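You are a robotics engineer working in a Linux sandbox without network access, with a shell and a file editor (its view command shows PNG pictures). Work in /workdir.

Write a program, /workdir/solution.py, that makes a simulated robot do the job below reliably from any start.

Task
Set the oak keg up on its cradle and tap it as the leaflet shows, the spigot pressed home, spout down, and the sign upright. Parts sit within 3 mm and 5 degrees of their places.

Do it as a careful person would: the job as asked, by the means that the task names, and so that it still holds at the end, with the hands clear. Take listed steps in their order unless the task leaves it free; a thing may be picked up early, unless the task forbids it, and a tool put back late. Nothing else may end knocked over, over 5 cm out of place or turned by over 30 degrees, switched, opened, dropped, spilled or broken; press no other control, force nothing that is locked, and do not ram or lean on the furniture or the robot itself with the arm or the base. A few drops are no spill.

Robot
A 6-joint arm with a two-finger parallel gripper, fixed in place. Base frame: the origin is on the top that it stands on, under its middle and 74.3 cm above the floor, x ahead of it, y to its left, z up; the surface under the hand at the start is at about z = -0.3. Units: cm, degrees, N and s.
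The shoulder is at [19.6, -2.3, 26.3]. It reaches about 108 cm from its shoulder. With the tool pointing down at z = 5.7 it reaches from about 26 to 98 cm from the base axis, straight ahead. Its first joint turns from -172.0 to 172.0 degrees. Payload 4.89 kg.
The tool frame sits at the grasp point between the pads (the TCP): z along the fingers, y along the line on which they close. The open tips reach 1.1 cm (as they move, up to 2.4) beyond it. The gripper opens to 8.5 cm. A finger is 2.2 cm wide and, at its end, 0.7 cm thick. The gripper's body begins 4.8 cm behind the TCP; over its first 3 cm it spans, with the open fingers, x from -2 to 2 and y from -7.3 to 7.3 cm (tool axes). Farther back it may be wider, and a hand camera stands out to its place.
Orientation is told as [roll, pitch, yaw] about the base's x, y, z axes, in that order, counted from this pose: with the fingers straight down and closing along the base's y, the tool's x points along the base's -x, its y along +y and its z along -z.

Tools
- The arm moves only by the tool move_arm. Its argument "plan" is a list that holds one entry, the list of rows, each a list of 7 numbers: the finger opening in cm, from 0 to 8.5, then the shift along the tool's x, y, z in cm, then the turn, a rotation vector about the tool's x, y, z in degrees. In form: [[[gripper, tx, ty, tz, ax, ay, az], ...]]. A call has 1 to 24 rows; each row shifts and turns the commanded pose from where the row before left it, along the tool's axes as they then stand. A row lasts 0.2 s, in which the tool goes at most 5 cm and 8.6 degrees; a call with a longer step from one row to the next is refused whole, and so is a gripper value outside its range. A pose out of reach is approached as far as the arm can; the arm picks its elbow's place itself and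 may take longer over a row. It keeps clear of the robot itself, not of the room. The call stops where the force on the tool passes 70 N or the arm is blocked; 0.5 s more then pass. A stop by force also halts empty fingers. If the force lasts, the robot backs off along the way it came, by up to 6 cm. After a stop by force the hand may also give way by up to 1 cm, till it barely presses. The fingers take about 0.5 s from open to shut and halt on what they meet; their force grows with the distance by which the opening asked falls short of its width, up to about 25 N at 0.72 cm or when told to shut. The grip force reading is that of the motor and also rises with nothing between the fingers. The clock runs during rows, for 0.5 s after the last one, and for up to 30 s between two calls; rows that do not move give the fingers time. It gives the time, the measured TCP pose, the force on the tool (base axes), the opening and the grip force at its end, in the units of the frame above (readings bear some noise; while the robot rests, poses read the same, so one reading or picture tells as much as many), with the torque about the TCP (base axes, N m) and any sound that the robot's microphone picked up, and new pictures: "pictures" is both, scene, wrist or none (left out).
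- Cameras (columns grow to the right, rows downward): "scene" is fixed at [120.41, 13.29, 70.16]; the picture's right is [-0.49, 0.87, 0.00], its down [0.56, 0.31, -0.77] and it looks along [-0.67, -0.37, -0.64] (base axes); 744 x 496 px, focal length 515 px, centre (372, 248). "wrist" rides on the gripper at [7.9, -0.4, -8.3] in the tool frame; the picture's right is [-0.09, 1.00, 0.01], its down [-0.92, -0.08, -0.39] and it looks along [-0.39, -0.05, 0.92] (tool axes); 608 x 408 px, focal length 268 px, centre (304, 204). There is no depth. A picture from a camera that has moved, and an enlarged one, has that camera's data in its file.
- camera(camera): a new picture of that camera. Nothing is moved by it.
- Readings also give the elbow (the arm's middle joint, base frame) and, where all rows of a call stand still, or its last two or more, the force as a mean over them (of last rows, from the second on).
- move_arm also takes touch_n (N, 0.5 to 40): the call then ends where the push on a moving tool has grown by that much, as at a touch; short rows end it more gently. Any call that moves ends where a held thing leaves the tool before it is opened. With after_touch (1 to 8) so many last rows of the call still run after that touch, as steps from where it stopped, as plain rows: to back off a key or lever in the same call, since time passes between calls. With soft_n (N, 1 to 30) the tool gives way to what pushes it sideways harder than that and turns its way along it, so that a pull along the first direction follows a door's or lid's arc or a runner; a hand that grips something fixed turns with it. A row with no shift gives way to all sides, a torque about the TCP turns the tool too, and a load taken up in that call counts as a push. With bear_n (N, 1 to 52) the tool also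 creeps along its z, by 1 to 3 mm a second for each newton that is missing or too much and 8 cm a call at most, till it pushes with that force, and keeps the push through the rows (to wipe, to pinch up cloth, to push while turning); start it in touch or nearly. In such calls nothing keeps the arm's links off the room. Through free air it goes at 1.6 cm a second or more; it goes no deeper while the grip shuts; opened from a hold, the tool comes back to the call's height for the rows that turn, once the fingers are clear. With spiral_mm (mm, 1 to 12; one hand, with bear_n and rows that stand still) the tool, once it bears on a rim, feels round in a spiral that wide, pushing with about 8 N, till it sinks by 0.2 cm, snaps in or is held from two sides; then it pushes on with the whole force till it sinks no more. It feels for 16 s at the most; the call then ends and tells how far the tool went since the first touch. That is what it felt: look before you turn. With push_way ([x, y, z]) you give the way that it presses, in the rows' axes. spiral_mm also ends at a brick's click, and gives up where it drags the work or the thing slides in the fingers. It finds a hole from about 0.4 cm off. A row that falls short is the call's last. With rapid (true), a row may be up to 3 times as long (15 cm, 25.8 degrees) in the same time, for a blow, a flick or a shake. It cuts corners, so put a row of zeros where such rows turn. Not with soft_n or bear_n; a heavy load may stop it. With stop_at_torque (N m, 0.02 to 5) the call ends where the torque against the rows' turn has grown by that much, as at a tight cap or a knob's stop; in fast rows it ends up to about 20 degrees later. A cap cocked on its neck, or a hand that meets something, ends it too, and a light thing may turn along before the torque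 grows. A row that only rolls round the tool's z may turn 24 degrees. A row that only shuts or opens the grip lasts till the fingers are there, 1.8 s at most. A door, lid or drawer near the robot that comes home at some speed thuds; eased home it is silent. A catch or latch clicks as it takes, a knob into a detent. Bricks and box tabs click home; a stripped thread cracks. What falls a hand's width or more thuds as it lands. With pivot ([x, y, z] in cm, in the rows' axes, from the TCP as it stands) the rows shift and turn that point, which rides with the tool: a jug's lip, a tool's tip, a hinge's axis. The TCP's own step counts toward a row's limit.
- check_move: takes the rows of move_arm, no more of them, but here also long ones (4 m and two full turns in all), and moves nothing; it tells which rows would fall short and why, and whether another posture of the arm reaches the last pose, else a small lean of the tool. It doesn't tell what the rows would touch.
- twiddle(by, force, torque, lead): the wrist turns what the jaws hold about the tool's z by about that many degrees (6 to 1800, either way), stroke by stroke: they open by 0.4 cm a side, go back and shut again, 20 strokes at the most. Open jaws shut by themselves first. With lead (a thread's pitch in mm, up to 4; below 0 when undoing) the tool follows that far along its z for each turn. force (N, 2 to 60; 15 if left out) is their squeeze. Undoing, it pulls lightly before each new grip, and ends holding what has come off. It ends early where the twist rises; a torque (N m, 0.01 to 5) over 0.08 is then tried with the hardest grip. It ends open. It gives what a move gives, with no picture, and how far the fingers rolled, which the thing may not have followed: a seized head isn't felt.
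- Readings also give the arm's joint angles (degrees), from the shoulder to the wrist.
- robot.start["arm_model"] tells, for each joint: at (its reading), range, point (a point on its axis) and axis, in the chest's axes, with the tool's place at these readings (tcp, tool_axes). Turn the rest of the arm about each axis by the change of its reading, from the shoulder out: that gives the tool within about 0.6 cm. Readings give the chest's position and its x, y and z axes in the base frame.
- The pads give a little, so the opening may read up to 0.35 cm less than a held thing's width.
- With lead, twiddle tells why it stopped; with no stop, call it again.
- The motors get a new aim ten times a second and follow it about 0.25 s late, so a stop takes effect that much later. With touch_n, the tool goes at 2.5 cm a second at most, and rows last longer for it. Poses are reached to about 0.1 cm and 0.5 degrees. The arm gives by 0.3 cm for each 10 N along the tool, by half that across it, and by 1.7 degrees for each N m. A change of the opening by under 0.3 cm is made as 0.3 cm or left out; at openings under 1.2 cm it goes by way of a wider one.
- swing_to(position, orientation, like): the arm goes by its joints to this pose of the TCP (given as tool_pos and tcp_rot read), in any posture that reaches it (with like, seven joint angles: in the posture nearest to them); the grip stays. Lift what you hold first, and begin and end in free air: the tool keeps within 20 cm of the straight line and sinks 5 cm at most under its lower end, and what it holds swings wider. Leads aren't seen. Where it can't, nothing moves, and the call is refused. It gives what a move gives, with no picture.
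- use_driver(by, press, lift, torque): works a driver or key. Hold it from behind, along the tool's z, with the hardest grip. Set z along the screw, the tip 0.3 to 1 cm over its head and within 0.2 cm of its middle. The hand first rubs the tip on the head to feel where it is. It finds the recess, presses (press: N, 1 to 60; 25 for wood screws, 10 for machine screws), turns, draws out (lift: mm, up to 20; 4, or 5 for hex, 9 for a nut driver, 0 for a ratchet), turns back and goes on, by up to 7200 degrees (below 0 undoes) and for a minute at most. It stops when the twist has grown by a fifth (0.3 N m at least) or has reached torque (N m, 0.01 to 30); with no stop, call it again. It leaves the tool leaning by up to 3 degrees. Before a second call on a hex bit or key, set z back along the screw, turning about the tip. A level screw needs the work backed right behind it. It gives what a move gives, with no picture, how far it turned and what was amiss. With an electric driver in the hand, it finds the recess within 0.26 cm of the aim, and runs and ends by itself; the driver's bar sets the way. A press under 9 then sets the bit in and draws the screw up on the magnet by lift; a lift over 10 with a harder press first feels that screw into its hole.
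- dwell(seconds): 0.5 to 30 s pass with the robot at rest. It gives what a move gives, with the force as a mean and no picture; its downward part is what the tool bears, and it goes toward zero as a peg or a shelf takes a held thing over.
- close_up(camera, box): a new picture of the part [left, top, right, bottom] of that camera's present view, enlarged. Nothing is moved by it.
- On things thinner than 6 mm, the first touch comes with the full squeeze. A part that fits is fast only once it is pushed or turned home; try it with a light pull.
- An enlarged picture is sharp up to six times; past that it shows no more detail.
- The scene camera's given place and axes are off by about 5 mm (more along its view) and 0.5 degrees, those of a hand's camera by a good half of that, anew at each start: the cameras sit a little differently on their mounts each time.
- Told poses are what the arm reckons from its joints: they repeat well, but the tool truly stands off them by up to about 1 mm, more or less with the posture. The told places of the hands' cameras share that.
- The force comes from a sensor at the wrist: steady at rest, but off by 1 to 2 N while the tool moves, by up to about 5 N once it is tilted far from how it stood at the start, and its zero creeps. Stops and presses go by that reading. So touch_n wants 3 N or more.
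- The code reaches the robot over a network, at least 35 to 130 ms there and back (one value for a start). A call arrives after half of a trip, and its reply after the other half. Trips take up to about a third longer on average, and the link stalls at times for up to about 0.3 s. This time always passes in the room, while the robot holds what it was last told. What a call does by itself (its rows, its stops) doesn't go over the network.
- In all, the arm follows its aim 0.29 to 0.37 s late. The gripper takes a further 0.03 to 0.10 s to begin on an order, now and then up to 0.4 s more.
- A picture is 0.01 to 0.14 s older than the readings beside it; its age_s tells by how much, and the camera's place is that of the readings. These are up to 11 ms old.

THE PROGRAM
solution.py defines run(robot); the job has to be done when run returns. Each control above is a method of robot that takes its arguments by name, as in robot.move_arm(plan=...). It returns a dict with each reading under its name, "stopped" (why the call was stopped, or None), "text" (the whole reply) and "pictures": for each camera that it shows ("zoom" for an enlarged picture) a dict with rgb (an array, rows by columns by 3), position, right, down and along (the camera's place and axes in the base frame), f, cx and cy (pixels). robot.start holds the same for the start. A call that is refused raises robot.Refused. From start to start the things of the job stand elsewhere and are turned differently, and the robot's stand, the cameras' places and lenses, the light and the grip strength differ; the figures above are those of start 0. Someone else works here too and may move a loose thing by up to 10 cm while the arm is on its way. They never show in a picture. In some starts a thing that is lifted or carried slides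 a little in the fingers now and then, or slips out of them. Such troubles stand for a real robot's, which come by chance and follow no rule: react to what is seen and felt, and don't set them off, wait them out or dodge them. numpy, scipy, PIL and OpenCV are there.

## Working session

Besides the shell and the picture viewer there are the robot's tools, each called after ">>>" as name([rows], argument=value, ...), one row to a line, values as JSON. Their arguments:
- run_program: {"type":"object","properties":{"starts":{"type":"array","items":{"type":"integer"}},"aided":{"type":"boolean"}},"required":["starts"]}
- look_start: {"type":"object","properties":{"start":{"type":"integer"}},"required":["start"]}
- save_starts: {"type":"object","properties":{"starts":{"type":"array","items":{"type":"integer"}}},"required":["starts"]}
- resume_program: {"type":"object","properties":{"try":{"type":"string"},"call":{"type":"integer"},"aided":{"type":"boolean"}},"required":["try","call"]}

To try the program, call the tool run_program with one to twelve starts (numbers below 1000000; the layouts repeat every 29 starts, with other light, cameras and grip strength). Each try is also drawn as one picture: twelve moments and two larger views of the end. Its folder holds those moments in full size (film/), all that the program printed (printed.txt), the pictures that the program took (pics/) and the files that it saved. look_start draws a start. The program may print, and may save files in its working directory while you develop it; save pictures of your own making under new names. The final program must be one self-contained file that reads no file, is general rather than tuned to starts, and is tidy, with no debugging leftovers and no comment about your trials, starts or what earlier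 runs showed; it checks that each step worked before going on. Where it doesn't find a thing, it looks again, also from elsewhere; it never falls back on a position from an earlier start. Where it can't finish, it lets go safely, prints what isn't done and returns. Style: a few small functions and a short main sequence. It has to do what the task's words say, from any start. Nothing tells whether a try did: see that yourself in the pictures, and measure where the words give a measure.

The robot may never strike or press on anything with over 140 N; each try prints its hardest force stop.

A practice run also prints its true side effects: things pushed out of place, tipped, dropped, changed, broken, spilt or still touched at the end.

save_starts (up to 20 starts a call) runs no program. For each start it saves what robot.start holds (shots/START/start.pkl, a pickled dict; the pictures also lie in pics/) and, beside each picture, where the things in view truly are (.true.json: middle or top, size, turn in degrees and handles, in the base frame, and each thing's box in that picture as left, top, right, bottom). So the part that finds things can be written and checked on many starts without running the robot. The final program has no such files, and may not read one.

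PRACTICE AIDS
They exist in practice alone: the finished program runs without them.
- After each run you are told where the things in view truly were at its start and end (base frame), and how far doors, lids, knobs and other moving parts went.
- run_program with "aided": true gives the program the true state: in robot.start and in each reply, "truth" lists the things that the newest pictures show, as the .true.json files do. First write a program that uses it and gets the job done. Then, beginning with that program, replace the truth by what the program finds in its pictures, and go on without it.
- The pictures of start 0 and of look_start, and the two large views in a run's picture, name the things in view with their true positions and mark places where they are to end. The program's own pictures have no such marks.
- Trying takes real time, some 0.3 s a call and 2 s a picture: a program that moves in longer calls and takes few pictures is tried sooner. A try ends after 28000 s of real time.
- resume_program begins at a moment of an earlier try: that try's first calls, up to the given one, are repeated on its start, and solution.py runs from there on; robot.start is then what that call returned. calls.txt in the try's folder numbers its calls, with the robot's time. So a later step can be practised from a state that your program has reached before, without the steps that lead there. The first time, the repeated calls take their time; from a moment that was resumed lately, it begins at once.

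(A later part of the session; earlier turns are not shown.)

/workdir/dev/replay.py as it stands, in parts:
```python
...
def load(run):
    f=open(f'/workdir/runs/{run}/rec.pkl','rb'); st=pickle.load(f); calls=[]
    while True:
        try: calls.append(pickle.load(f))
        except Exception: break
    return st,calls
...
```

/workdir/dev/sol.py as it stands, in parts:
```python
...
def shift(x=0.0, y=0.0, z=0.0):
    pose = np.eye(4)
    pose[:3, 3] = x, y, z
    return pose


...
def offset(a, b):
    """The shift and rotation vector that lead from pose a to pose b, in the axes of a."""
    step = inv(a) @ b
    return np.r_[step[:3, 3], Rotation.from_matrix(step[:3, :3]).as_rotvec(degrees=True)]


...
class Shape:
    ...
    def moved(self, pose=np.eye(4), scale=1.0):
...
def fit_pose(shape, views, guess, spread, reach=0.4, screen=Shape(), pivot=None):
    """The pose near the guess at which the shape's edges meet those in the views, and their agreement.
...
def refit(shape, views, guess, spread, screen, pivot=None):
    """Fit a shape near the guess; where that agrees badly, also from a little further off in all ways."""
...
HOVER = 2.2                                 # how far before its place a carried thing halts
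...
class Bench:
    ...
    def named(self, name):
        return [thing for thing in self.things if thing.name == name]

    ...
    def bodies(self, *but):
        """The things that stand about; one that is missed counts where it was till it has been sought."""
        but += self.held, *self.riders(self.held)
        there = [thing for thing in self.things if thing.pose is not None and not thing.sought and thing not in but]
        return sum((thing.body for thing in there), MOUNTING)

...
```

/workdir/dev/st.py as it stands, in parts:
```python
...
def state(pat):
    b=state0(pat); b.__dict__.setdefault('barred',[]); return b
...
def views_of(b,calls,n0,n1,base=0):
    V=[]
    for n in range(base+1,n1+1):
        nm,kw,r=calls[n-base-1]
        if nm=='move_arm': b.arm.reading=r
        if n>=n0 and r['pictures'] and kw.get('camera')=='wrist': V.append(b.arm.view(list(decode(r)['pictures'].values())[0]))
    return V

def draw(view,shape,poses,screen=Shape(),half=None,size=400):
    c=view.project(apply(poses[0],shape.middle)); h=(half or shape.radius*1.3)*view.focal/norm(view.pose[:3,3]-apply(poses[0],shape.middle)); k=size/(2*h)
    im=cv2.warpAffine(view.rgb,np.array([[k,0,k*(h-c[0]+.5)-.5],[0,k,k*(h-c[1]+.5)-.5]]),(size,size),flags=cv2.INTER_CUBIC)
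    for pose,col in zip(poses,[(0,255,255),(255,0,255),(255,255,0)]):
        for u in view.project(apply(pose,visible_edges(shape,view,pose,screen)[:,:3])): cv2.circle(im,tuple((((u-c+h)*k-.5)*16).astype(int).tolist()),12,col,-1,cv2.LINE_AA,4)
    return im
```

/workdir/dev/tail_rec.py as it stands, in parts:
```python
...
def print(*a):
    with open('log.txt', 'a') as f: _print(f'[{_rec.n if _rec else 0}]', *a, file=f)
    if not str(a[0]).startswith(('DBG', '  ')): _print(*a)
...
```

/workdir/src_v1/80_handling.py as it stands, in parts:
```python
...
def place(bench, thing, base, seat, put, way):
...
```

```bash
cd /workdir && sed -n 1,175p src/40_vision.py; cat dev/ed.py dev/st.py dev/steps.py; cat build.sh; cat S L P
```

```text
# ---------------------------------------------------------------- pictures

DOUBTFUL, LIKELY, SURE = 0.45, 0.58, 0.76      # agreements of a model with the pictures


def read(image, pixels):
    """The image's values at an array of pixels."""
    pixels = (pixels - 0.5).astype(np.float32)
    return cv2.remap(image, pixels[..., 0], pixels[..., 1], cv2.INTER_LINEAR)


def squared_gradient(image, blur):
    """The colour gradient with its angle doubled, so that both signs of an edge count alike."""
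    image = cv2.GaussianBlur(image, (0, 0), blur)
    gx, gy = (cv2.Scharr(image, -1, *order, scale=1 / 32) for order in ((1, 0), (0, 1)))
    total = np.ones((1, 3), np.float32)
    return np.dstack([cv2.transform(gx * gx - gy * gy, total), cv2.transform(2 * gx * gy, total)])


def doubled(normals):
    return np.stack([normals[..., 0] ** 2 - normals[..., 1] ** 2, 2 * normals[..., 0] * normals[..., 1]], -1)


def camera_pose(picture):
    axes = Rotation.from_matrix(np.c_[picture['right'], picture['down'], picture['along']])
    return shift(*picture['position']) @ turn(*axes.as_rotvec(degrees=True))


class View:
    """A picture, its camera, and what of the robot stood in it."""

    def __init__(self, picture, mount, robot_shape):
        self.rgb = picture['rgb']
        self.focal, self.centre = picture['f'], np.array([picture['cx'], picture['cy']])
        self.size = np.array(self.rgb.shape[1::-1])
        self.told = camera_pose(picture)
        self.pose = self.told @ mount
        self.robot_shape = robot_shape
        self.doubt = 0.0            # how far aside all that it shows may be, against other views

    @property
    def tones(self):
        return 16 * np.sqrt(self.rgb.astype(np.float32) + 20)

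    @cached_property
    def gradient(self):
        return squared_gradient(self.tones, 0.8)

    @cached_property
    def grain(self):
        return max(0.6, float(np.median(norm(self.gradient[::3, ::3], axis=2))) ** 0.5)

    def weights(self, screen):
        """How much each pixel tells about the bench: most straight down, nothing on the robot or on the screen."""
        free = np.zeros(self.size[::-1], np.uint8)
        free[2:-2, 2:-2] = 1
        for solid in self.robot_shape.solids + screen.solids:
            points = np.concatenate([share * solid + (1 - share) * solid[:48, None] for share in (0.2, 0.5)]).reshape(-1, 3)
            ahead = np.r_[solid, points][apply(inv(self.pose), np.r_[solid, points])[:, 2] > 1]
            if len(ahead) > 4:
                cv2.fillConvexPoly(free, cv2.convexHull(self.project(ahead).astype(np.int32)), 0)
        edges = screen.edges[self.covers(self.project(screen.edges[:, :3])), None]
        cv2.polylines(free, self.project(edges[..., :3] + [[-0.5], [0.5]] * edges[..., 3:]).astype(np.int32), False, 0)
        rays = (grid(*map(np.arange, self.size)).swapaxes(0, 1) - self.centre) / self.focal
        steep = -(rays @ self.pose[2, :2] + self.pose[2, 2]) / np.sqrt(1 + (rays ** 2).sum(2))
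        return (cv2.erode(free, np.ones((9, 9))) * np.maximum(steep - 0.35, 0) * 3).astype(np.float32)

    def project(self, points):
        points = (points - self.pose[:3, 3]) @ self.pose[:3, :3]
        return points[..., :2] / np.maximum(points[..., 2:], 0.01) * self.focal + self.centre

    def covers(self, pixels):
        return ((pixels > 4) & (pixels < self.size - 4)).all(-1)

    def sees(self, points, screen=Shape()):
        eye = self.pose[:3, 3]
        seen = self.covers(self.project(points))
        seen[seen] = ~self.robot_shape.hides(eye, points[seen], 0.06) & ~screen.hides(eye, points[seen], -0.02)
        return seen

    def trace(self, edges, pose):
        """Pixels, normals and pixels per cm of the edge points of a shape at the pose."""
        points = apply(pose, edges[:, :3])
        pixels = self.project(points)
        along = self.project(apply(pose, edges[:, :3] + 0.01 * edges[:, 3:])) - pixels
        zoom = self.focal / ((points - self.pose[:3, 3]) @ self.pose[:3, 2])
        return pixels, along[:, ::-1] * [1, -1] / norm(along, axis=1, keepdims=True), zoom

    def nearest_edges(self, pixels, normals, reach):
        """How far along each normal the likeliest edge lies, and its strength in grains (0 for none)."""
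        steps = np.arange(-int(reach.max()) - 2, int(reach.max()) + 3)
        gradient = read(self.gradient, pixels[:, None] + steps[:, None] * normals[:, None])
        strength = np.sqrt(np.maximum((gradient * doubled(normals)[:, None]).sum(2), 0)) / self.grain
        before, here, after, steps = strength[:, :-2], strength[:, 1:-1], strength[:, 2:], steps[1:-1]
        peak = (here >= before) & (here > after) & (here > 2.2) & (np.abs(steps) <= reach[:, None] + 0.5)
        best = np.arange(len(pixels)), (peak * here ** 0.6 * np.exp(-1.5 * (steps / reach[:, None]) ** 2)).argmax(1)
        bend = np.minimum(before + after - 2 * here, -1e-6)[best]
        return steps[best[1]] + np.clip((before - after)[best] / (2 * bend), -1, 1), (peak * here)[best]


def visible_edges(shape, view, pose, screen):
    edges = shape.outline((inv(pose) @ view.pose)[:3, 3])
    return edges[view.sees(apply(pose, edges[:, :3]), screen)]


def agreement(shape, views, poses, screen):
    """The share of the shape's edges that the views show, each at its pose; hidden edges count a little."""
    found, count = 0, 10
    for view, pose in zip(views, poses):
        edges = shape.outline((inv(pose) @ view.pose)[:3, 3])
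        seen = view.sees(apply(pose, edges[:, :3]), screen)
        count += np.where(seen, 1, 0.1).sum()
        if seen.any():
            pixels, normals, zoom = view.trace(edges[seen], pose)
            reach = np.maximum(0.06 * zoom, 1.0)
            distance, strength = view.nearest_edges(pixels, normals, reach)
            found += np.minimum(strength / 4, 1) @ (np.abs(distance) < reach)
    return found / count


def edge_equations(view, edges, poses, reach):
    """Per edge point: how far off its edge lies, how far that is trusted, how far off it may be,
    how it moves from the first of the poses to each of the others, and with the view's doubt."""
    if not len(edges):
        return np.zeros((4 + len(poses), 0))
    pixels, normals, zoom = view.trace(edges, poses[0])
    distance, strength = view.nearest_edges(pixels, normals, np.maximum(reach * zoom, 1.5))
    trust = 0.15 * strength ** 2 / (strength ** 2 + 25) / (0.3 ** 2 + (0.01 * zoom) ** 2)
    moves = [((view.project(apply(pose, edges[:, :3])) - pixels) * normals).sum(1) for pose in poses[1:]]
    return np.array([distance, trust, np.maximum(0.5 * reach * zoom, 0.7), *moves, *normals.T * zoom * view.doubt])


def fit_pose(shape, views, guess, spread, reach=0.4, screen=Shape(), pivot=None):
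    """The pose near the guess at which the shape's edges meet those in the views, and their agreement.

    spread tells how far the guess may be off along and about the pivot's axes; the screen hides edges.
    """
    if not views:
        return guess, 0.0
    pivot = shift(*apply(guess, shape.middle)) if pivot is None else pivot
    ways, rest = np.diag(spread)[np.flatnonzero(spread)].astype(float), inv(pivot) @ guess
    count, x = len(ways), np.zeros(len(ways) + 2 * len(views))

    def asides():
        return [shift(*view.pose[:3, :2] @ aside * view.doubt) for view, aside in zip(views, x[count:].reshape(-1, 2))]

    for number, reach in enumerate(np.geomspace(reach, 0.06, 7)):
        poses = np.array([pivot @ nudge((x[:count] + step) @ ways) @ rest for step in 1e-3 * np.eye(count + 1, count, -1)])
        if number in (0, 3):
            seen = [visible_edges(shape, view, poses[0], screen) for view in views]
        equations = [edge_equations(view, edges, aside @ poses, reach) for view, edges, aside in zip(views, seen, asides())]
        distance, trust, limit, *moves = np.hstack(equations)[:-2]
        slopes, step = np.r_[1e3 * np.array(moves), block_diag(*[rows[-2:] for rows in equations])], 0 * x
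        for _ in range(5):
            weighted = slopes * trust / (1 + ((step @ slopes - distance) / limit) ** 2) ** 2
            prior = 1 / (1 + (np.arange(len(x)) < count) * (x + step) ** 2 / 3)
            step = np.linalg.solve(weighted @ slopes.T + np.diag(prior), weighted @ distance - prior * x)
        x += step
        x[count:] = np.clip(x[count:], -3, 3)
    pose = pivot @ nudge(x[:count] @ ways) @ rest
    return pose, agreement(shape, views, [aside @ pose for aside in asides()], screen)


def refit(shape, views, guess, spread, screen, pivot=None):
    """Fit a shape near the guess; where that agrees badly, also from a little further off in all ways."""
    pivot = shift(*apply(guess, shape.middle)) if pivot is None else pivot
    best = fit_pose(shape, views, guess, spread, 0.35, screen, pivot)
    if best[1] < SURE:
        wide = np.array(spread) * 4
        starts = [pivot @ nudge(side * way) @ inv(pivot) @ guess for way in np.diag(wide) for side in (-2, -1, 1, 2)]
        fits = [fit_pose(shape, views, start, wide, 0.45, screen, pivot) for start in [guess] + starts]
        other = max(fits, key=lambda fit: fit[1])
        best = other if other[1] > max(best[1] + 0.08, LIKELY) else best
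    return best

def sub(f,a,b,n=1):
    f='/workdir/src/'+f if not f.startswith(('/','dev')) else f
    s=open(f).read(); assert a in s,(f,a); open(f,'w').write(s.replace(a,b) if n==0 else s.replace(a,b,n))
def between(f,a,b,new):
    f='/workdir/src/'+f; s=open(f).read(); i=s.index(a); j=s.index(b,i+1) if b else len(s); open(f,'w').write(s[:i]+new+s[j:])
# helpers: load a state dump with the current sol classes
import pickle, sys, glob, numpy as np
sys.path.insert(0,'/workdir/dev')
import sol
from sol import *
from replay import *
np.set_printoptions(precision=2,suppress=True,linewidth=200)
class U(pickle.Unpickler):
    def find_class(s,m,n):
        if hasattr(sol,n) and not m.startswith(('numpy','builtins')): return getattr(sol,n)
        return super().find_class(m,n)
def state(pat):
    b=state0(pat); b.__dict__.setdefault('barred',[]); return b
def state0(pat):
    f=sorted(glob.glob('/workdir/runs/'+pat))[-1]; return U(open(f,'rb')).load()
def terms(joints,opening,obstacles,most=9):
    tool=tool_at(joints); points=apply(tool,hand_shape(round(opening,1)).skin); upper_arm,forearm,wrist=link_points(joints)
    apart=lambda a,b: norm(a[:,None]-b,axis=2).min()
    d=dict(lee=leeway(joints).min(),hand=obstacles.gap(points,most),arm=obstacles.gap(np.r_[forearm,wrist],most+5)-5,mount=MOUNTING.gap(upper_arm,most+6)-6,tr=TRUNK.gap(points,most),trw=TRUNK.gap(wrist,most+5)-5,uh=apart(upper_arm,points[::20])-8,uw=apart(upper_arm,wrist)-10,fh=apart(forearm,points[::20])-4.5)
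    return {k:round(float(v),2) for k,v in d.items() if v<2.5}
def views_of(b,calls,n0,n1,base=0):
    V=[]
    for n in range(base+1,n1+1):
        nm,kw,r=calls[n-base-1]
        if nm=='move_arm': b.arm.reading=r
        if n>=n0 and r['pictures'] and kw.get('camera')=='wrist': V.append(b.arm.view(list(decode(r)['pictures'].values())[0]))
    return V

def draw(view,shape,poses,screen=Shape(),half=None,size=400):
    c=view.project(apply(poses[0],shape.middle)); h=(half or shape.radius*1.3)*view.focal/norm(view.pose[:3,3]-apply(poses[0],shape.middle)); k=size/(2*h)
    im=cv2.warpAffine(view.rgb,np.array([[k,0,k*(h-c[0]+.5)-.5],[0,k,k*(h-c[1]+.5)-.5]]),(size,size),flags=cv2.INTER_CUBIC)
    for pose,col in zip(poses,[(0,255,255),(255,0,255),(255,255,0)]):
        for u in view.project(apply(pose,visible_edges(shape,view,pose,screen)[:,:3])): cv2.circle(im,tuple((((u-c+h)*k-.5)*16).astype(int).tolist()),12,col,-1,cv2.LINE_AA,4)
    return im
import re,glob,sys
for f in sorted(glob.glob(f'/workdir/runs/{sys.argv[2]}*/log.txt')):
    cur=None; out=[]
    def flush():
        global out
        if out: print(f.split('/')[-2][1:].replace('_start','.'),*out[:int(sys.argv[3])],'..',out[-1])
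        out=[]
    for l in open(f):
        if '====' in l: flush(); cur=l.split()[3]
        if 'DBG step' in l and cur==sys.argv[1]:
            p,F=[list(map(float,x.split())) for x in re.findall(r'\[([-\d. ]+)\]',l)[1:3]]
            if cur=='spigot': p=[p[0],p[2],-p[1]]; F=[F[0],F[2],-F[1]]
            if F[2]>0.9: out.append(f'{p[2]:.2f}:{F[2]:.1f}/{(F[0]**2+F[1]**2)**.5:.1f}'+'J'*('JAM' in l))
    flush()
#!/bin/bash
# build.sh: dev build with recorder;  build.sh final: clean build
cd /workdir; cat src/*.py > dev/sol.py
if [ "$1" = final ]; then grep -v "print('DBG" dev/sol.py > solution.py; else cat dev/sol.py dev/tail_rec.py > solution.py; fi
python3 -c "import ast;ast.parse(open('/workdir/solution.py').read())"
#!/bin/bash
# S runprefix: short summary of each log
for d in $(ls -d /workdir/runs/${1}*); do echo "## $(basename $d)"; python3 - $d <<'P'
import sys,re
out=[]; fs=[]; hs=[]
for l in open(sys.argv[1]+'/log.txt'):
    l=re.sub(r'  +',' ',l.rstrip()).replace('[ ','[').replace(' ]',']'); m=re.match(r'\[(\d+)\] (.*)',l)
    if not m: out.append(l[:150]); continue
    n,t=m.groups()
    if t.startswith('DBG found'): w=re.match(r'DBG found (\w+) \[(\S+).*?\] (\S+)',t); fs.append(w[1][:3]+t.split()[4][1:])
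    elif t.startswith('DBG tumbled'): fs.append('t'+t.split()[3][1:])
    elif t.startswith('DBG opening'): fs.append('o'+t.split()[2][1:4])
    elif t.startswith('DBG hold'): hs.append(float(t.split()[-2]))
    elif t.startswith('DBG ===='): w=t.split(); out.append(f'{n}:{w[2]}' + (t[t.index('['):] if '[' in t and float(w[4])<2 else ''))
    elif t.startswith('DBG final'):
        v=list(map(float,t[t.index('[')+1:t.index(']')].split()))
        if v[1]>0.2 or v[2]>2.5 or 'False' in t: out.append(t[4:])
    elif 'JAM' in t: out.append('J')
    elif t.startswith('DBG spiral'): out.append('spiral')
    elif t.startswith('DBG pull'): out.append('pull'+t[8:14])
    elif 'SOUND' in t: out.append('<'+t.split(': ')[1]+'>')
    elif 'STOP' in t:
        if 'sank' not in t: out.append(f'\n  {n} '+t[:70])
    elif not t.startswith('DBG'): out.append(f'\n  {n} '+t[:150])
print(' '.join(fs),'| hold min',min(hs,default=0)); print(' '.join(out))
P
done
#!/bin/bash
# L [run-glob]: show a log (default newest)
d=$(ls -dt /workdir/runs/${1:-}* | head -1); sed 's/DBG //; s/  */ /g; s/\[ /[/g; s/ \]/]/g' $d/log.txt | cut -c1-${W:-140}
#!/bin/bash
OMP_NUM_THREADS=1 PYTHONPATH=$PYTHONPATH:/workdir/dev exec timeout ${T:-560} python3 "$@"
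```

```bash
cd /workdir && for p in peg bung handle spigot; do echo "== $p"; ./P dev/steps.py $p '03[67]' 14; done
```

```text
== peg
36.11 1.41:2.3/0.4 1.17:2.7/0.6 1.01:3.2/0.1 0.93:5.4/0.4 0.73:5.5/0.7 0.60:6.3/1.0 0.41:6.2/0.8 0.14:6.4/0.5 0.04:7.2/0.7 0.03:11.7/1.3 -0.17:13.6/1.1 -0.17:17.8/2.4 -0.18:19.9/1.5 -0.19:24.6/4.3 .. -0.19:28.4/3.3
36.4 1.35:2.3/0.5 1.17:2.8/1.0 1.06:4.8/0.7 0.90:6.0/0.8 0.77:7.0/0.5 0.65:7.9/0.7 0.41:8.1/0.5 0.22:8.5/1.1 0.05:8.3/0.5 0.04:13.8/0.7 -0.14:15.1/1.2 -0.26:15.9/1.0 -0.37:19.2/2.3 -0.37:24.1/3.7 .. -0.38:28.4/2.5
36.5 1.35:3.0/0.4 1.34:5.6/0.3 1.09:5.6/0.0 1.02:6.6/1.3 0.90:9.4/1.3 0.73:10.5/1.0 0.64:11.4/1.5 0.43:10.8/1.4 0.28:11.2/1.3 0.09:10.7/0.9 -0.03:12.5/1.6 -0.09:15.5/0.7 -0.27:16.1/0.5 -0.27:18.6/0.5 .. -0.28:26.1/2.1
36.7 1.34:2.4/0.2 1.15:3.7/0.4 0.98:5.1/0.9 0.90:6.1/1.4 0.73:7.8/1.9 0.51:9.3/1.9 0.34:9.1/1.4 0.13:8.6/1.0 0.06:10.8/1.7 0.06:15.3/2.9 0.04:19.9/4.2 0.04:25.3/5.7 .. 0.04:25.3/5.7
36.8 1.30:1.0/0.2 1.21:3.7/0.4 1.08:4.3/1.2 0.88:7.2/0.5 0.79:9.0/0.9 0.67:10.4/1.3 0.50:11.4/0.4 0.34:11.5/0.7 0.11:11.7/0.7 -0.06:11.8/0.8 -0.18:14.7/1.0 -0.27:15.9/1.4 -0.45:17.5/3.3 .. -0.45:17.5/3.3
37.10 1.30:1.9/0.4 1.15:2.3/0.6 1.03:4.5/0.5 0.93:6.8/1.8 0.73:6.8/0.3 0.57:8.9/1.7 0.41:8.8/0.2 0.20:8.2/0.2 0.08:8.7/2.2 0.03:13.4/1.1 -0.12:14.7/1.7 -0.14:18.7/4.7 -0.14:23.4/4.7 -0.15:28.1/6.1 .. -0.15:28.1/6.1
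37.13 1.54:1.2/1.2 1.40:3.1/0.7J 1.39:2.8/1.5J 1.39:2.9/0.2J 1.40:2.5/1.6J 1.40:2.5/1.1J 1.39:1.6/1.1J .. 1.39:1.6/1.1J
37.13 1.41:3.0/1.4J 1.39:3.1/0.9J 1.39:3.4/0.4J 1.37:2.6/2.3J 1.37:3.1/0.9J 1.36:3.0/1.2J .. 1.36:3.0/1.2J
37.13 1.35:3.7/1.5J 1.35:2.8/0.3J 1.35:3.3/1.0J 1.33:2.8/1.5 1.15:3.8/1.3 1.13:7.6/2.2 0.95:8.0/2.3 0.91:12.1/3.1 0.78:12.3/4.1 0.64:13.5/3.0 0.42:14.1/2.6 0.19:13.9/2.4 0.03:13.7/1.9 -0.15:15.7/1.9 .. -0.40:25.4/5.1
37.16 1.64:1.4/0.9J 1.62:1.8/1.5J 1.34:3.3/0.7 1.15:5.1/0.2 1.12:6.9/0.9 0.91:7.5/1.3 0.82:10.9/1.9 0.66:11.3/1.9 0.48:12.1/1.7 0.29:11.9/0.6 0.12:12.8/3.3 -0.02:13.3/2.0 -0.11:16.4/1.5 -0.14:20.5/2.7 .. -0.14:25.9/4.2
37.17 1.44:1.2/0.3 1.40:4.1/0.6J 1.28:3.1/0.4 1.19:5.5/0.6 1.06:6.2/0.4 0.96:7.7/0.9 0.76:9.5/1.6 0.67:10.6/0.7 0.46:10.6/0.7 0.31:10.6/1.2 0.09:10.7/1.1 0.09:15.5/1.1 0.01:18.8/1.0 -0.16:19.7/2.1 .. -0.20:27.5/4.2
37.18 1.39:3.9/1.0 1.10:3.7/0.8 0.94:4.8/1.1 0.83:5.8/1.5 0.59:5.8/1.3 0.39:6.3/2.0 0.23:6.1/1.5 0.05:7.3/2.1 0.05:11.0/1.8 0.04:16.2/3.8 0.03:20.8/3.7 -0.00:25.5/4.9 .. -0.00:25.5/4.9
37.19 1.32:2.7/0.2 1.13:3.5/0.4 1.02:6.3/0.5 0.84:8.5/1.2 0.68:8.5/1.7 0.53:10.0/2.3 0.32:10.2/1.4 0.19:10.6/1.8 0.02:11.4/1.1 0.00:17.8/2.6 -0.11:19.6/2.8 -0.11:22.9/4.5 -0.12:27.8/4.5 .. -0.12:27.8/4.5
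== bung
36.10 0.74:2.3/0.8 0.59:4.0/0.7 0.54:7.0/2.0 0.43:8.6/1.2 0.34:12.2/3.9 0.24:14.2/3.3 0.15:16.9/5.1 0.02:19.3/4.2 0.00:23.3/4.7 -0.01:28.5/6.1 -0.02:33.4/7.4 .. -0.02:33.4/7.4
36.11 0.78:1.5/0.4 0.63:2.7/0.6 0.53:5.3/1.1 0.40:5.8/0.8 0.35:8.5/1.5 0.17:9.1/1.0 0.07:11.1/1.7 -0.03:13.2/0.6 -0.08:16.9/2.6 -0.23:18.2/1.3 -0.30:21.1/3.6 -0.30:26.8/4.9 -0.30:30.9/2.5 .. -0.30:30.9/2.5
36.4 0.72:2.9/0.2 0.55:6.9/2.7 0.44:6.0/1.2 0.33:7.8/1.1 0.15:8.7/1.5 -0.04:11.3/2.4 -0.13:13.5/3.1 -0.17:18.8/5.1 -0.17:21.9/4.7 -0.18:27.3/6.8 -0.18:32.3/7.0 .. -0.18:32.3/7.0
36.5 0.79:2.9/0.4 0.62:3.8/0.4 0.62:6.7/0.6 0.43:7.5/0.3 0.38:10.0/0.6 0.19:11.2/0.5 0.15:12.5/1.6 -0.04:13.1/0.5 -0.24:12.1/1.3 -0.34:14.3/0.5 -0.34:18.0/0.6 -0.34:21.8/0.9 -0.35:25.5/1.8 -0.35:29.3/2.6 .. -0.35:33.0/3.5
36.7 0.74:3.8/0.9 0.70:6.0/1.5 0.52:8.1/2.2 0.38:9.3/2.6 0.29:11.2/2.8 0.15:13.5/0.4 0.06:15.9/2.9 -0.06:16.5/0.6 -0.14:19.1/3.4 -0.24:21.4/4.5 -0.25:25.9/3.6 -0.25:31.0/7.2 .. -0.25:31.0/7.2
36.8 0.71:2.3/0.4 0.62:4.5/0.2 0.53:7.6/1.2 0.37:9.2/2.2 0.29:11.8/2.1 0.18:13.4/2.8 0.01:15.1/1.8 -0.13:16.0/1.2 -0.13:22.6/3.2 -0.14:28.3/4.8 -0.14:33.9/6.7 .. -0.14:33.9/6.7
37.10 0.72:1.9/0.6 0.65:4.5/0.9 0.53:7.4/1.7 0.42:9.2/2.3 0.31:10.3/3.6 0.29:14.3/4.7 0.10:14.9/2.5 0.02:17.6/5.0 -0.14:19.1/2.5 -0.19:21.6/3.5 -0.20:25.3/3.6 -0.21:30.2/5.6 .. -0.21:30.2/5.6
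37.13 0.74:5.1/2.4 0.60:6.6/1.7 0.54:9.5/2.8 0.39:9.4/1.1 0.37:14.1/2.3 0.18:14.6/1.7 0.05:17.0/2.4 -0.09:18.2/2.7 -0.18:20.1/3.0 -0.18:25.2/4.1 -0.19:30.4/5.4 .. -0.19:30.4/5.4
37.16 0.77:3.9/1.6 0.59:4.7/1.8 0.54:8.4/1.8 0.35:8.7/1.6 0.34:12.2/2.1 0.16:12.2/1.5 0.05:14.6/0.9 -0.11:15.9/0.6 -0.18:18.1/0.7 -0.22:22.4/2.0 -0.22:24.9/0.6 -0.22:29.8/2.8 -0.26:34.3/0.9 .. -0.26:34.3/0.9
37.17 0.68:1.7/0.5 0.64:5.2/1.3 0.41:5.3/1.7 0.29:7.5/2.3 0.11:9.2/3.0 0.06:11.9/3.9 -0.06:13.5/4.6 -0.10:16.6/4.8 -0.17:19.9/3.9 -0.18:23.6/4.5 -0.20:28.1/6.0 -0.21:33.0/6.8 .. -0.21:33.0/6.8
37.18 0.75:1.6/0.3 0.64:3.9/0.5 0.59:6.9/1.4 0.40:9.1/1.2 0.36:10.9/0.8 0.22:14.2/1.1 0.12:15.3/1.3 0.02:18.4/2.2 -0.08:20.0/2.8 -0.22:21.3/3.6 -0.33:24.1/4.3 -0.33:28.8/5.5 -0.33:33.4/6.6 .. -0.33:33.4/6.6
37.19 0.71:2.7/0.5 0.59:4.7/0.5 0.46:6.2/0.9 0.42:8.1/0.3 0.21:9.2/0.8 0.08:11.3/1.1 -0.00:13.5/1.3 -0.07:17.5/2.4 -0.24:17.8/2.3 -0.25:21.2/3.3 -0.26:26.2/5.0 -0.26:31.0/6.3 .. -0.26:31.0/6.3
== handle
36.10 -0.00:2.3/0.4 .. -0.00:2.3/0.4
36.11 0.11:1.1/0.7 0.02:4.0/0.7 .. 0.02:4.0/0.7
36.4 1.69:3.6/0.6J 1.65:2.5/0.5J 0.19:1.6/0.5 .. 0.19:1.6/0.5
36.5 0.13:2.2/0.5 .. 0.13:2.2/0.5
36.7 0.05:1.6/0.1 .. 0.05:1.6/0.1
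36.8 0.12:3.2/0.8 .. 0.12:3.2/0.8
37.10 1.49:2.9/0.8J 0.05:2.3/0.2 .. 0.05:2.3/0.2
37.13 1.22:1.0/1.4 0.99:1.1/1.7 0.06:3.7/0.7 .. 0.06:3.7/0.7
37.16 1.71:2.8/0.7J 1.71:2.8/0.3J 1.70:3.1/0.5J 1.70:2.2/0.7J 1.70:2.7/0.5J 1.63:1.5/0.1J .. 1.63:1.5/0.1J
37.16 1.42:2.8/0.5J 0.05:2.6/1.4 .. 0.05:2.6/1.4
37.17 0.10:2.1/0.4 .. 0.10:2.1/0.4
37.18 0.01:3.6/0.7 .. 0.01:3.6/0.7
37.19 1.48:1.7/1.1J 0.03:2.6/1.1 .. 0.03:2.6/1.1
== spigot
36.10 1.71:1.0/0.2 1.53:2.2/0.5J 1.52:1.2/0.4 0.10:1.5/0.9 -0.13:1.5/0.5 .. -0.13:1.5/0.5
36.11 0.19:1.7/1.0 -0.08:3.2/0.8 .. -0.08:3.2/0.8
36.4 -0.02:2.9/0.3 -0.28:3.1/0.2 .. -0.28:3.1/0.2
36.5 1.41:3.1/1.3J 0.04:3.1/0.5 -0.11:3.7/0.8 -0.28:4.2/0.6 .. -0.28:4.2/0.6
36.7 0.06:2.2/0.1 -0.08:2.1/0.1 -0.27:3.0/1.0 -0.55:2.5/1.0 -0.70:2.9/1.9 .. -0.70:2.9/1.9
36.8 0.00:3.0/0.4 -0.17:2.6/0.4 .. -0.17:2.6/0.4
37.10 1.54:1.4/0.8J 1.54:1.2/0.7 0.14:1.8/0.6 -0.02:2.8/0.7 -0.22:4.8/0.9 .. -0.22:4.8/0.9
37.13 1.36:2.7/0.6J 1.34:2.3/0.3J 1.38:1.2/0.2 1.20:3.3/0.7J 1.14:1.5/0.2J -0.21:3.4/1.7 -0.34:4.4/2.6 -0.62:3.9/2.7 -0.78:5.1/1.5 .. -0.78:5.1/1.5
37.16 1.49:2.1/0.5J 0.15:1.9/0.8 -0.12:1.4/0.5 .. -0.12:1.4/0.5
37.17 0.14:2.5/0.4 -0.07:2.6/0.3 -0.23:2.9/0.4 .. -0.23:2.9/0.4
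37.18 0.00:3.7/0.2 -0.15:3.0/0.2 -0.37:5.2/1.0 .. -0.37:5.2/1.0
37.19 1.34:2.1/0.7J -0.05:2.6/0.1 -0.23:3.1/0.3 -0.38:4.2/2.6 -0.59:4.4/1.7 -0.82:4.8/2.0 .. -0.82:4.8/2.0
```

```bash
cd /workdir && W=120 ./L 037_start16 | awk '/==== handle/,/==== bung/' | head -70
```

```text
[412] ==== handle [-7.38 44.42 57.03]
[417] before handle [-0.01 0. -0.02 0.26 0.08 -0.2] 0.88 lean 0 cost 20 7
[419] grip 3.19 3.21 [0. 0.16 0.88] None
[425] hold [0.05 -0. 0. 0.47 -0.16 0.12] 0.82 0.78 0.85
[432] hold [0. -0.01 0.03 -0.12 -0.18 -0.22] 0.81 0.79 0.82
[432] base [0.07 -0.1 0.04 -0. 0. 0.01] 0.45
[433] over [-0.04 0.03 2.38 -0.04 -0.17 0.22] [-0.2 0. 0.7]
[435] hold [0.02 -0.01 -0.06 -0.94 0.32 0.2] 0.72 0.79 0.77
[435] base [0. 0.06 -0.02 0. 0. 0.] 0.13
[437] over [-0. -0.03 2.05 0.12 -0.15 -0.08] [0. 0.5 -0.5]
[438] step [-0. -0.05 1.82] [-0.1 0.1 0.1] 
[439] step [-0. -0.05 1.71] [-0.5 -0.5 2.8] JAM
[440] step [0. -0.04 1.71] [-0.3 0.1 2.8] JAM
[441] step [-0.14 0. 1.7] [-0.1 0.5 3.1] JAM
[442] step [0.12 -0.03 1.7] [-0.1 0.7 2.2] JAM
[443] step [0.17 0.04 1.7] [-0.2 0.5 2.7] JAM
[444] step [0.08 0.11 1.63] [-0. -0.1 1.5] JAM
[445] the handle did not go in
[452] hold [-0.06 0.06 0.06 1.16 -0.16 -0.08] 0.76 0.84 0.82
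[452] base [0. 0. 0. 0. 0. 0.] 0.0
[453] over [0.08 0.04 0.67 0.14 -0. 0.09] [0.5 0.5 -0.6]
[455] hold [-0.02 -0.03 -0.02 -0.23 -0.17 -0.18] 0.83 0.84 0.83
[455] base [0. 0. 0. 0. 0. 0.] 0.0
[457] over [0.01 -0.02 0.33 -0.1 -0.17 0.01] [-0.2 0. -0.4]
[458] down [0.01 -0.03 -0.08 -0.1 -0.07 -0.09] [-0.3 -0.2 -0.1]
[466] seen handle [-0.1 -0.07 -0.04 0.56 0.08 0.08] 0.89
[466] inspected handle [-0.1 -0.1 -0.12 0.46 0.01 -0.01]
[471] register [-0.02 -0.04 0.01 0. 0. -0.] 0.78
[475] register [0.06 0.01 0.02 0. 0. -0.05] 0.79
[475] seen spigot [-0.04 0.1 0. -0.11 -0.07 -0.1] 0.89
[475] ==== handle [-7.17 26.17 0.22]
[480] before handle [0.1 0.04 -0. 0.19 0.03 0.04] 0.77 lean 10 cost 24 0
[482] grip 3.19 3.21 [-0.21 0.18 0.11] None
[488] hold [0.04 -0.02 0.02 0.47 -0.62 0.02] 0.8 0.85 0.82
[495] hold [0. -0.05 0. -0.17 -0.1 -0.08] 0.79 0.79 0.81
[495] base [0.07 -0.05 0.04 -0. 0.01 -0.01] 0.66
[496] over [0.05 -0.02 2.45 -0.22 -0.17 -0.16] [-0.5 0.4 0.]
[498] hold [0.03 0.03 0.01 -0.21 0.19 0.02] 0.82 0.8 0.81
[498] base [0.06 -0.07 0.05 -0. 0.01 -0.02] 0.59
[500] over [0.07 0.02 2.01 -0.03 -0.28 -0.08] [-0.7 0.4 0.4]
[501] step [0.08 0.02 1.83] [-0.1 -0. 0.6] 
[502] step [0.09 0.05 1.61] [-0.5 -0.5 0.5] 
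[503] step [0.08 0.03 1.42] [-0.5 -0.1 2.8] JAM
[504] step [0.03 -0.01 1.41] [-0.4 -0.3 0.7] 
[505] step [0.02 -0.02 1.2] [-0.3 -0.3 0.5] 
[506] step [0.01 -0.03 0.99] [-0.1 -0.2 0.4] 
[507] step [-0. -0.01 0.77] [-0.8 -0.4 0.8] 
[508] step [0.02 -0.02 0.59] [-0.8 -0.5 0.6] 
[509] step [0.01 -0.02 0.38] [-1.3 -0.4 0.5] 
[510] step [-0.05 -0.06 0.21] [-0.6 -0.4 0.6] 
[511] step [-0.07 -0.06 0.05] [-0.8 -1.2 2.6] 
[519] register [-0.01 -0.02 0. 0. 0. 0.02] 0.7
[525] register [0. 0.03 0.04 0. 0. -0.02] 0.81
[525] also keg [0.01 0.12 0. -0.08 -0.13 -0.25] 0.83
[525] also spigot [0.01 0.01 0.05 -0.9 -0.15 0.23] 0.75
[525] seen handle [0.03 -0.06 0.1 0.03 0.1 0.07] 0.88
[525] inspected handle [-0.1 -0.05 0.2 0.01 -0.19 -0.03]
[525] ==== bung [-17.33 54.93 0.72]
```

```bash
cd /workdir && cat dev/replay.py | head -30; ls runs/037_start16/; sed -n 429,438p runs/037_start16/calls.txt | cut -c1-120; cat > dev/t1.py <<'E'
from st import *
b=state('037_start16/state_412*'); calls=load('037_start16')
h=b.named('handle')[0]; sp=b.named('spigot')[0]; place=h.place
V=views_of(b,calls[1] if isinstance(calls,tuple) else calls,430,435)
print(len(V))
E
./P dev/t1.py
```

```text
import pickle, cv2, sys, numpy as np
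sys.path.insert(0,'/workdir/dev')
def load(run):
    f=open(f'/workdir/runs/{run}/rec.pkl','rb'); st=pickle.load(f); calls=[]
    while True:
        try: calls.append(pickle.load(f))
        except Exception: break
    return st,calls
def decode(q):
    r=dict(q); r['pictures']={k:dict(p,rgb=cv2.imdecode(p['rgb'],1)) for k,p in q['pictures'].items()}; return r
class End(Exception): pass
class Fake:
    class Refused(Exception): pass
    def __init__(s,run): s.start,s.calls=load(run); s.n=0
    def __getattr__(s,name):
        def call(**kw):
            if s.n>=len(s.calls): raise End()
            nm,k,q=s.calls[s.n]; s.n+=1
            if nm!=name: raise End(f'call {s.n}: {name} instead of {nm}')
            return decode(q)
        return call
calls.txt
film
film.png
log.txt
pics
printed.txt
rec.pkl
solution.py
state_167_rail.pkl
state_199_rail.pkl
state_234_saddle.pkl
state_269_saddle.pkl
state_303_dish.pkl
state_335_keg.pkl
state_367_spigot.pkl
state_412_handle.pkl
state_475_handle.pkl
state_525_bung.pkl
state_576_peg.pkl
state_633_sign.pkl
429 647.1 s check_move
430 649.0 s move_arm
431 649.1 s close_up
432 649.2 s close_up
433 650.7 s move_arm
434 650.8 s close_up
435 650.9 s close_up
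436 652.0 s move_arm
437 652.9 s move_arm
438 655.0 s move_arm
2
```

```bash
cd /workdir && cat > dev/t1.py <<'E'
from st import *
b=state('037_start16/state_412*'); calls=load('037_start16')[1]
h=b.named('handle')[0]; sp=b.named('spigot')[0]; place=h.place
V=views_of(b,calls,430,435); b.held=h
ims=[]
for v,gap in zip(V,(HOVER,0.7)):
    hp=shift(z=place.entry+gap)@place.goal
    screen=b.bodies(sp)+h.shape.moved(hp)
    spread=[0.06, 0.06, 0.05, 0.1, 0.1, 0.2]
    p0,a0=fit_pose(sp.shape,[v],sp.pose,spread,0.2,screen)
    p1,a1=refit(sp.shape,[v],sp.pose,spread,screen)
    print(offset(sp.pose,p0),a0,offset(sp.pose,p1),a1)
    ims.append(draw(v,sp.shape,[p0,p1],screen,size=600))
cv2.imwrite('/tmp/a.png',np.hstack(ims)[...,::-1])
E
./P dev/t1.py;  W=120 ./L 037_start16 | awk '/==== spigot/,/==== handle/' | tail -12
```

```text
[ 0.07 -0.1   0.04 -0.    0.    0.01] 0.45016077170418006 [ 0.07 -0.1   0.04 -0.    0.    0.01] 0.45016077170418006
[ 0.    0.06 -0.02  0.    0.    0.  ] 0.092378752886836 [ 0.    0.05 -0.02  0.    0.    0.  ] 0.092378752886836
[396] step [0.03 -0.51 0.07] [0. 0.3 0.] 
[397] step [-0. -0.22 0.07] [0. 0.6 0.3] 
[398] step [0. -0.15 0.05] [-0.5 -1.9 0.6] 
[399] SOUND heard: snap
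[399] step [-0. 0.12 0.03] [0.4 -1.4 -0.3] 
[399] pull -0.27409147768109016
[407] register [-0.03 -0.03 0.01 0. 0. -0.01] 0.79
[412] register [0.06 -0. 0.01 0. 0. -0.03] 0.8
[412] also keg [0.01 0.02 0.07 0.04 0.1 -0.05] 0.87
[412] seen spigot [-0.15 0.02 -0.1 0.48 -0.15 -0.22] 0.88
[412] inspected spigot [-0.03 -0.05 -0.07 0.24 -0.17 -0.04]
[412] ==== handle [-7.38 44.42 57.03]
```

View /tmp/a.png

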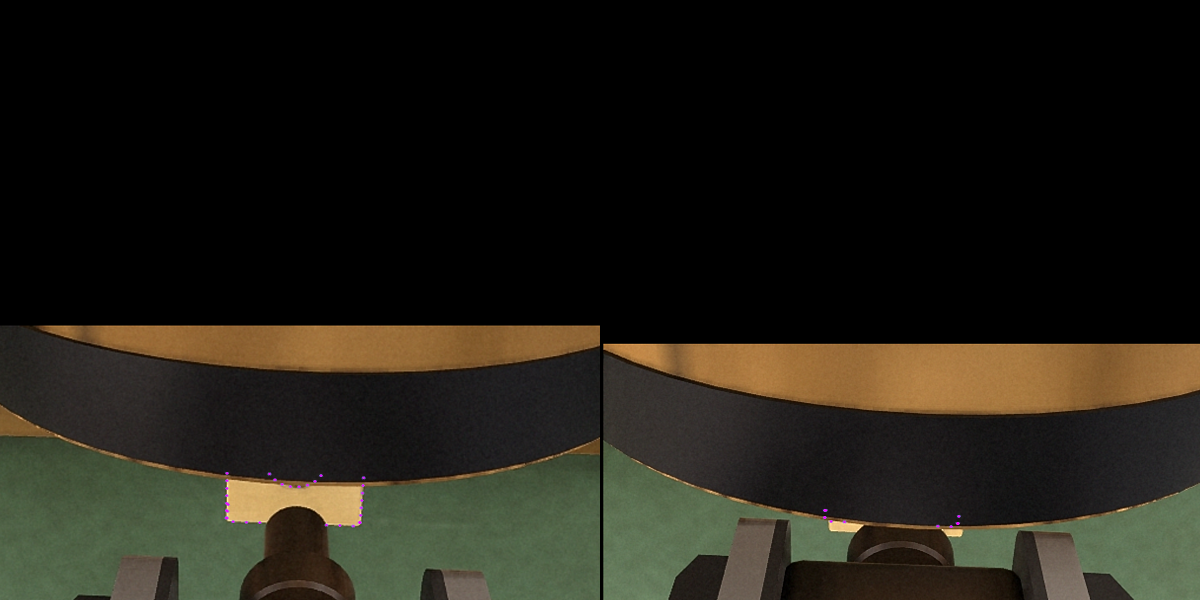

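```bash
cd /workdir && grep -n "HAND_CAMERA" src/*; sed -n '/def hides/,/return/p' src/10_geometry.py; python3 - <<'E'
import glob,re,collections
d=collections.defaultdict(list)
for f in sorted(glob.glob('/workdir/runs/03[3-7]*/log.txt')):
    cur=None
    for l in open(f):
        if '====' in l: cur=l.split()[3]
        if 'DBG base' in l: d[cur].append(l.split()[-1][1:])
for k,v in d.items(): print(k,' '.join(v[-44:]))
E
```

```text
src/30_arm_model.py:6:HAND_CAMERA = (7.9, 0, -8.3)
src/75_planning.py:29:        end_on = max(30 - angle(facing[:3, :3] @ HAND_CAMERA, UP), 0)       # the camera should see the thing's foot
    def hides(self, eye, points, margin=-0.03):
        """Which of the points cannot be seen from the eye."""
        hidden = np.zeros(len(points), bool)
        for faces in self.faces:
            at_eye = faces[:, :3] @ eye + faces[:, 3] - margin
            if at_eye.max() < 0:
                continue
            rate = (points - eye) @ faces[:, :3].T + 1e-12
            crossing = -at_eye / rate
            hidden |= np.where(rate < 0, crossing, 0).max(1) < np.where(rate > 0, crossing, 1).min(1)
        return hidden
rail .66 .65 .0 .0 .86 .86 .73 .73 .83 .81 .65 .65 .86 .83 .6 .59 .82 .81 .55 .51 .78 .84 .56 .71 .85 .82 .72 .61 .89 .87 .63 .66 .83 .82 .62 .6 .87 .85 .67 .72 .84 .82 .69 .72
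saddle .8 .83 .7 .67 .74 .75 .67 .73 .8 .73 .78 .75 .79 .68 .63 .59 .72 .77 .65 .63 .0 .0 .82 .75 .67 .72 .76 .76 .77 .7 .75 .75 .71 .71 .77 .75 .77 .71 .81 .78 .68 .71 .78 .74
dish .52 .46 .62 .6 .66 .57 .5 .37 .41 .42 .62 .54 .47 .47 .58 .52 .54 .43 .56 .4 .46 .44 .48 .48 .62 .58 .64 .6 .61 .56 .54 .5 .61 .54 .62 .58 .53 .43 .5 .39 .6 .57 .57 .49
keg .26 .28 .0 .0 .48 .55 .47 .48 .49 .45 .5 .47 .48 .48 .6 .64 .53 .51 .58 .57 .51 .49 .51 .49 .42 .42 .14 .13 .48 .48 .4 .44 .51 .49 .49 .47 .5 .5 .43 .44 .51 .53 .49 .2
spigot .69 .58 .71 .58 .14 .41 .54 .61 .0 .58 .61 .54 .58 .56 .71 .58 .0 .4 .54 .6 .0 .52 .61 .59 .0 .29 .71 .55 .58 .56 .44 .61 .0 .22
handle .41 .28 .86 .83 .5 .29 .69 .84 .8 .0 .0 .63 .55 .43 .26 .43 .13 .87 .86 .89 .84 .71 .66 .5 .28 .87 .83 .45 .13 .0 .0 .66 .59 .84 .81 .0 .0 .87 .83 .88 .85
bung .72 .71 .57 .52 .75 .68 .0 .0 .47 .47 .72 .67 .74 .73 .81 .76 .72 .67 .73 .71 .71 .64 .71 .62 .72 .72 .71 .72 .76 .69 .74 .7 .77 .7
peg .84 .77 .78 .78 .74 .7 .85 .88 .79 .81 .76 .75 .81 .78 .74 .73 .85 .83 .86 .82 .0 .0 .81 .77 .0 .0 .84 .82 .76 .79 .83 .77 .87 .88 .79 .77
sign .52 .48 .45 .41 .48 .43 .5 .45 .49 .4 .57 .49 .51 .5 .45 .43 .48 .44 .5 .41 .54 .54 .5 .44 .52 .47
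```

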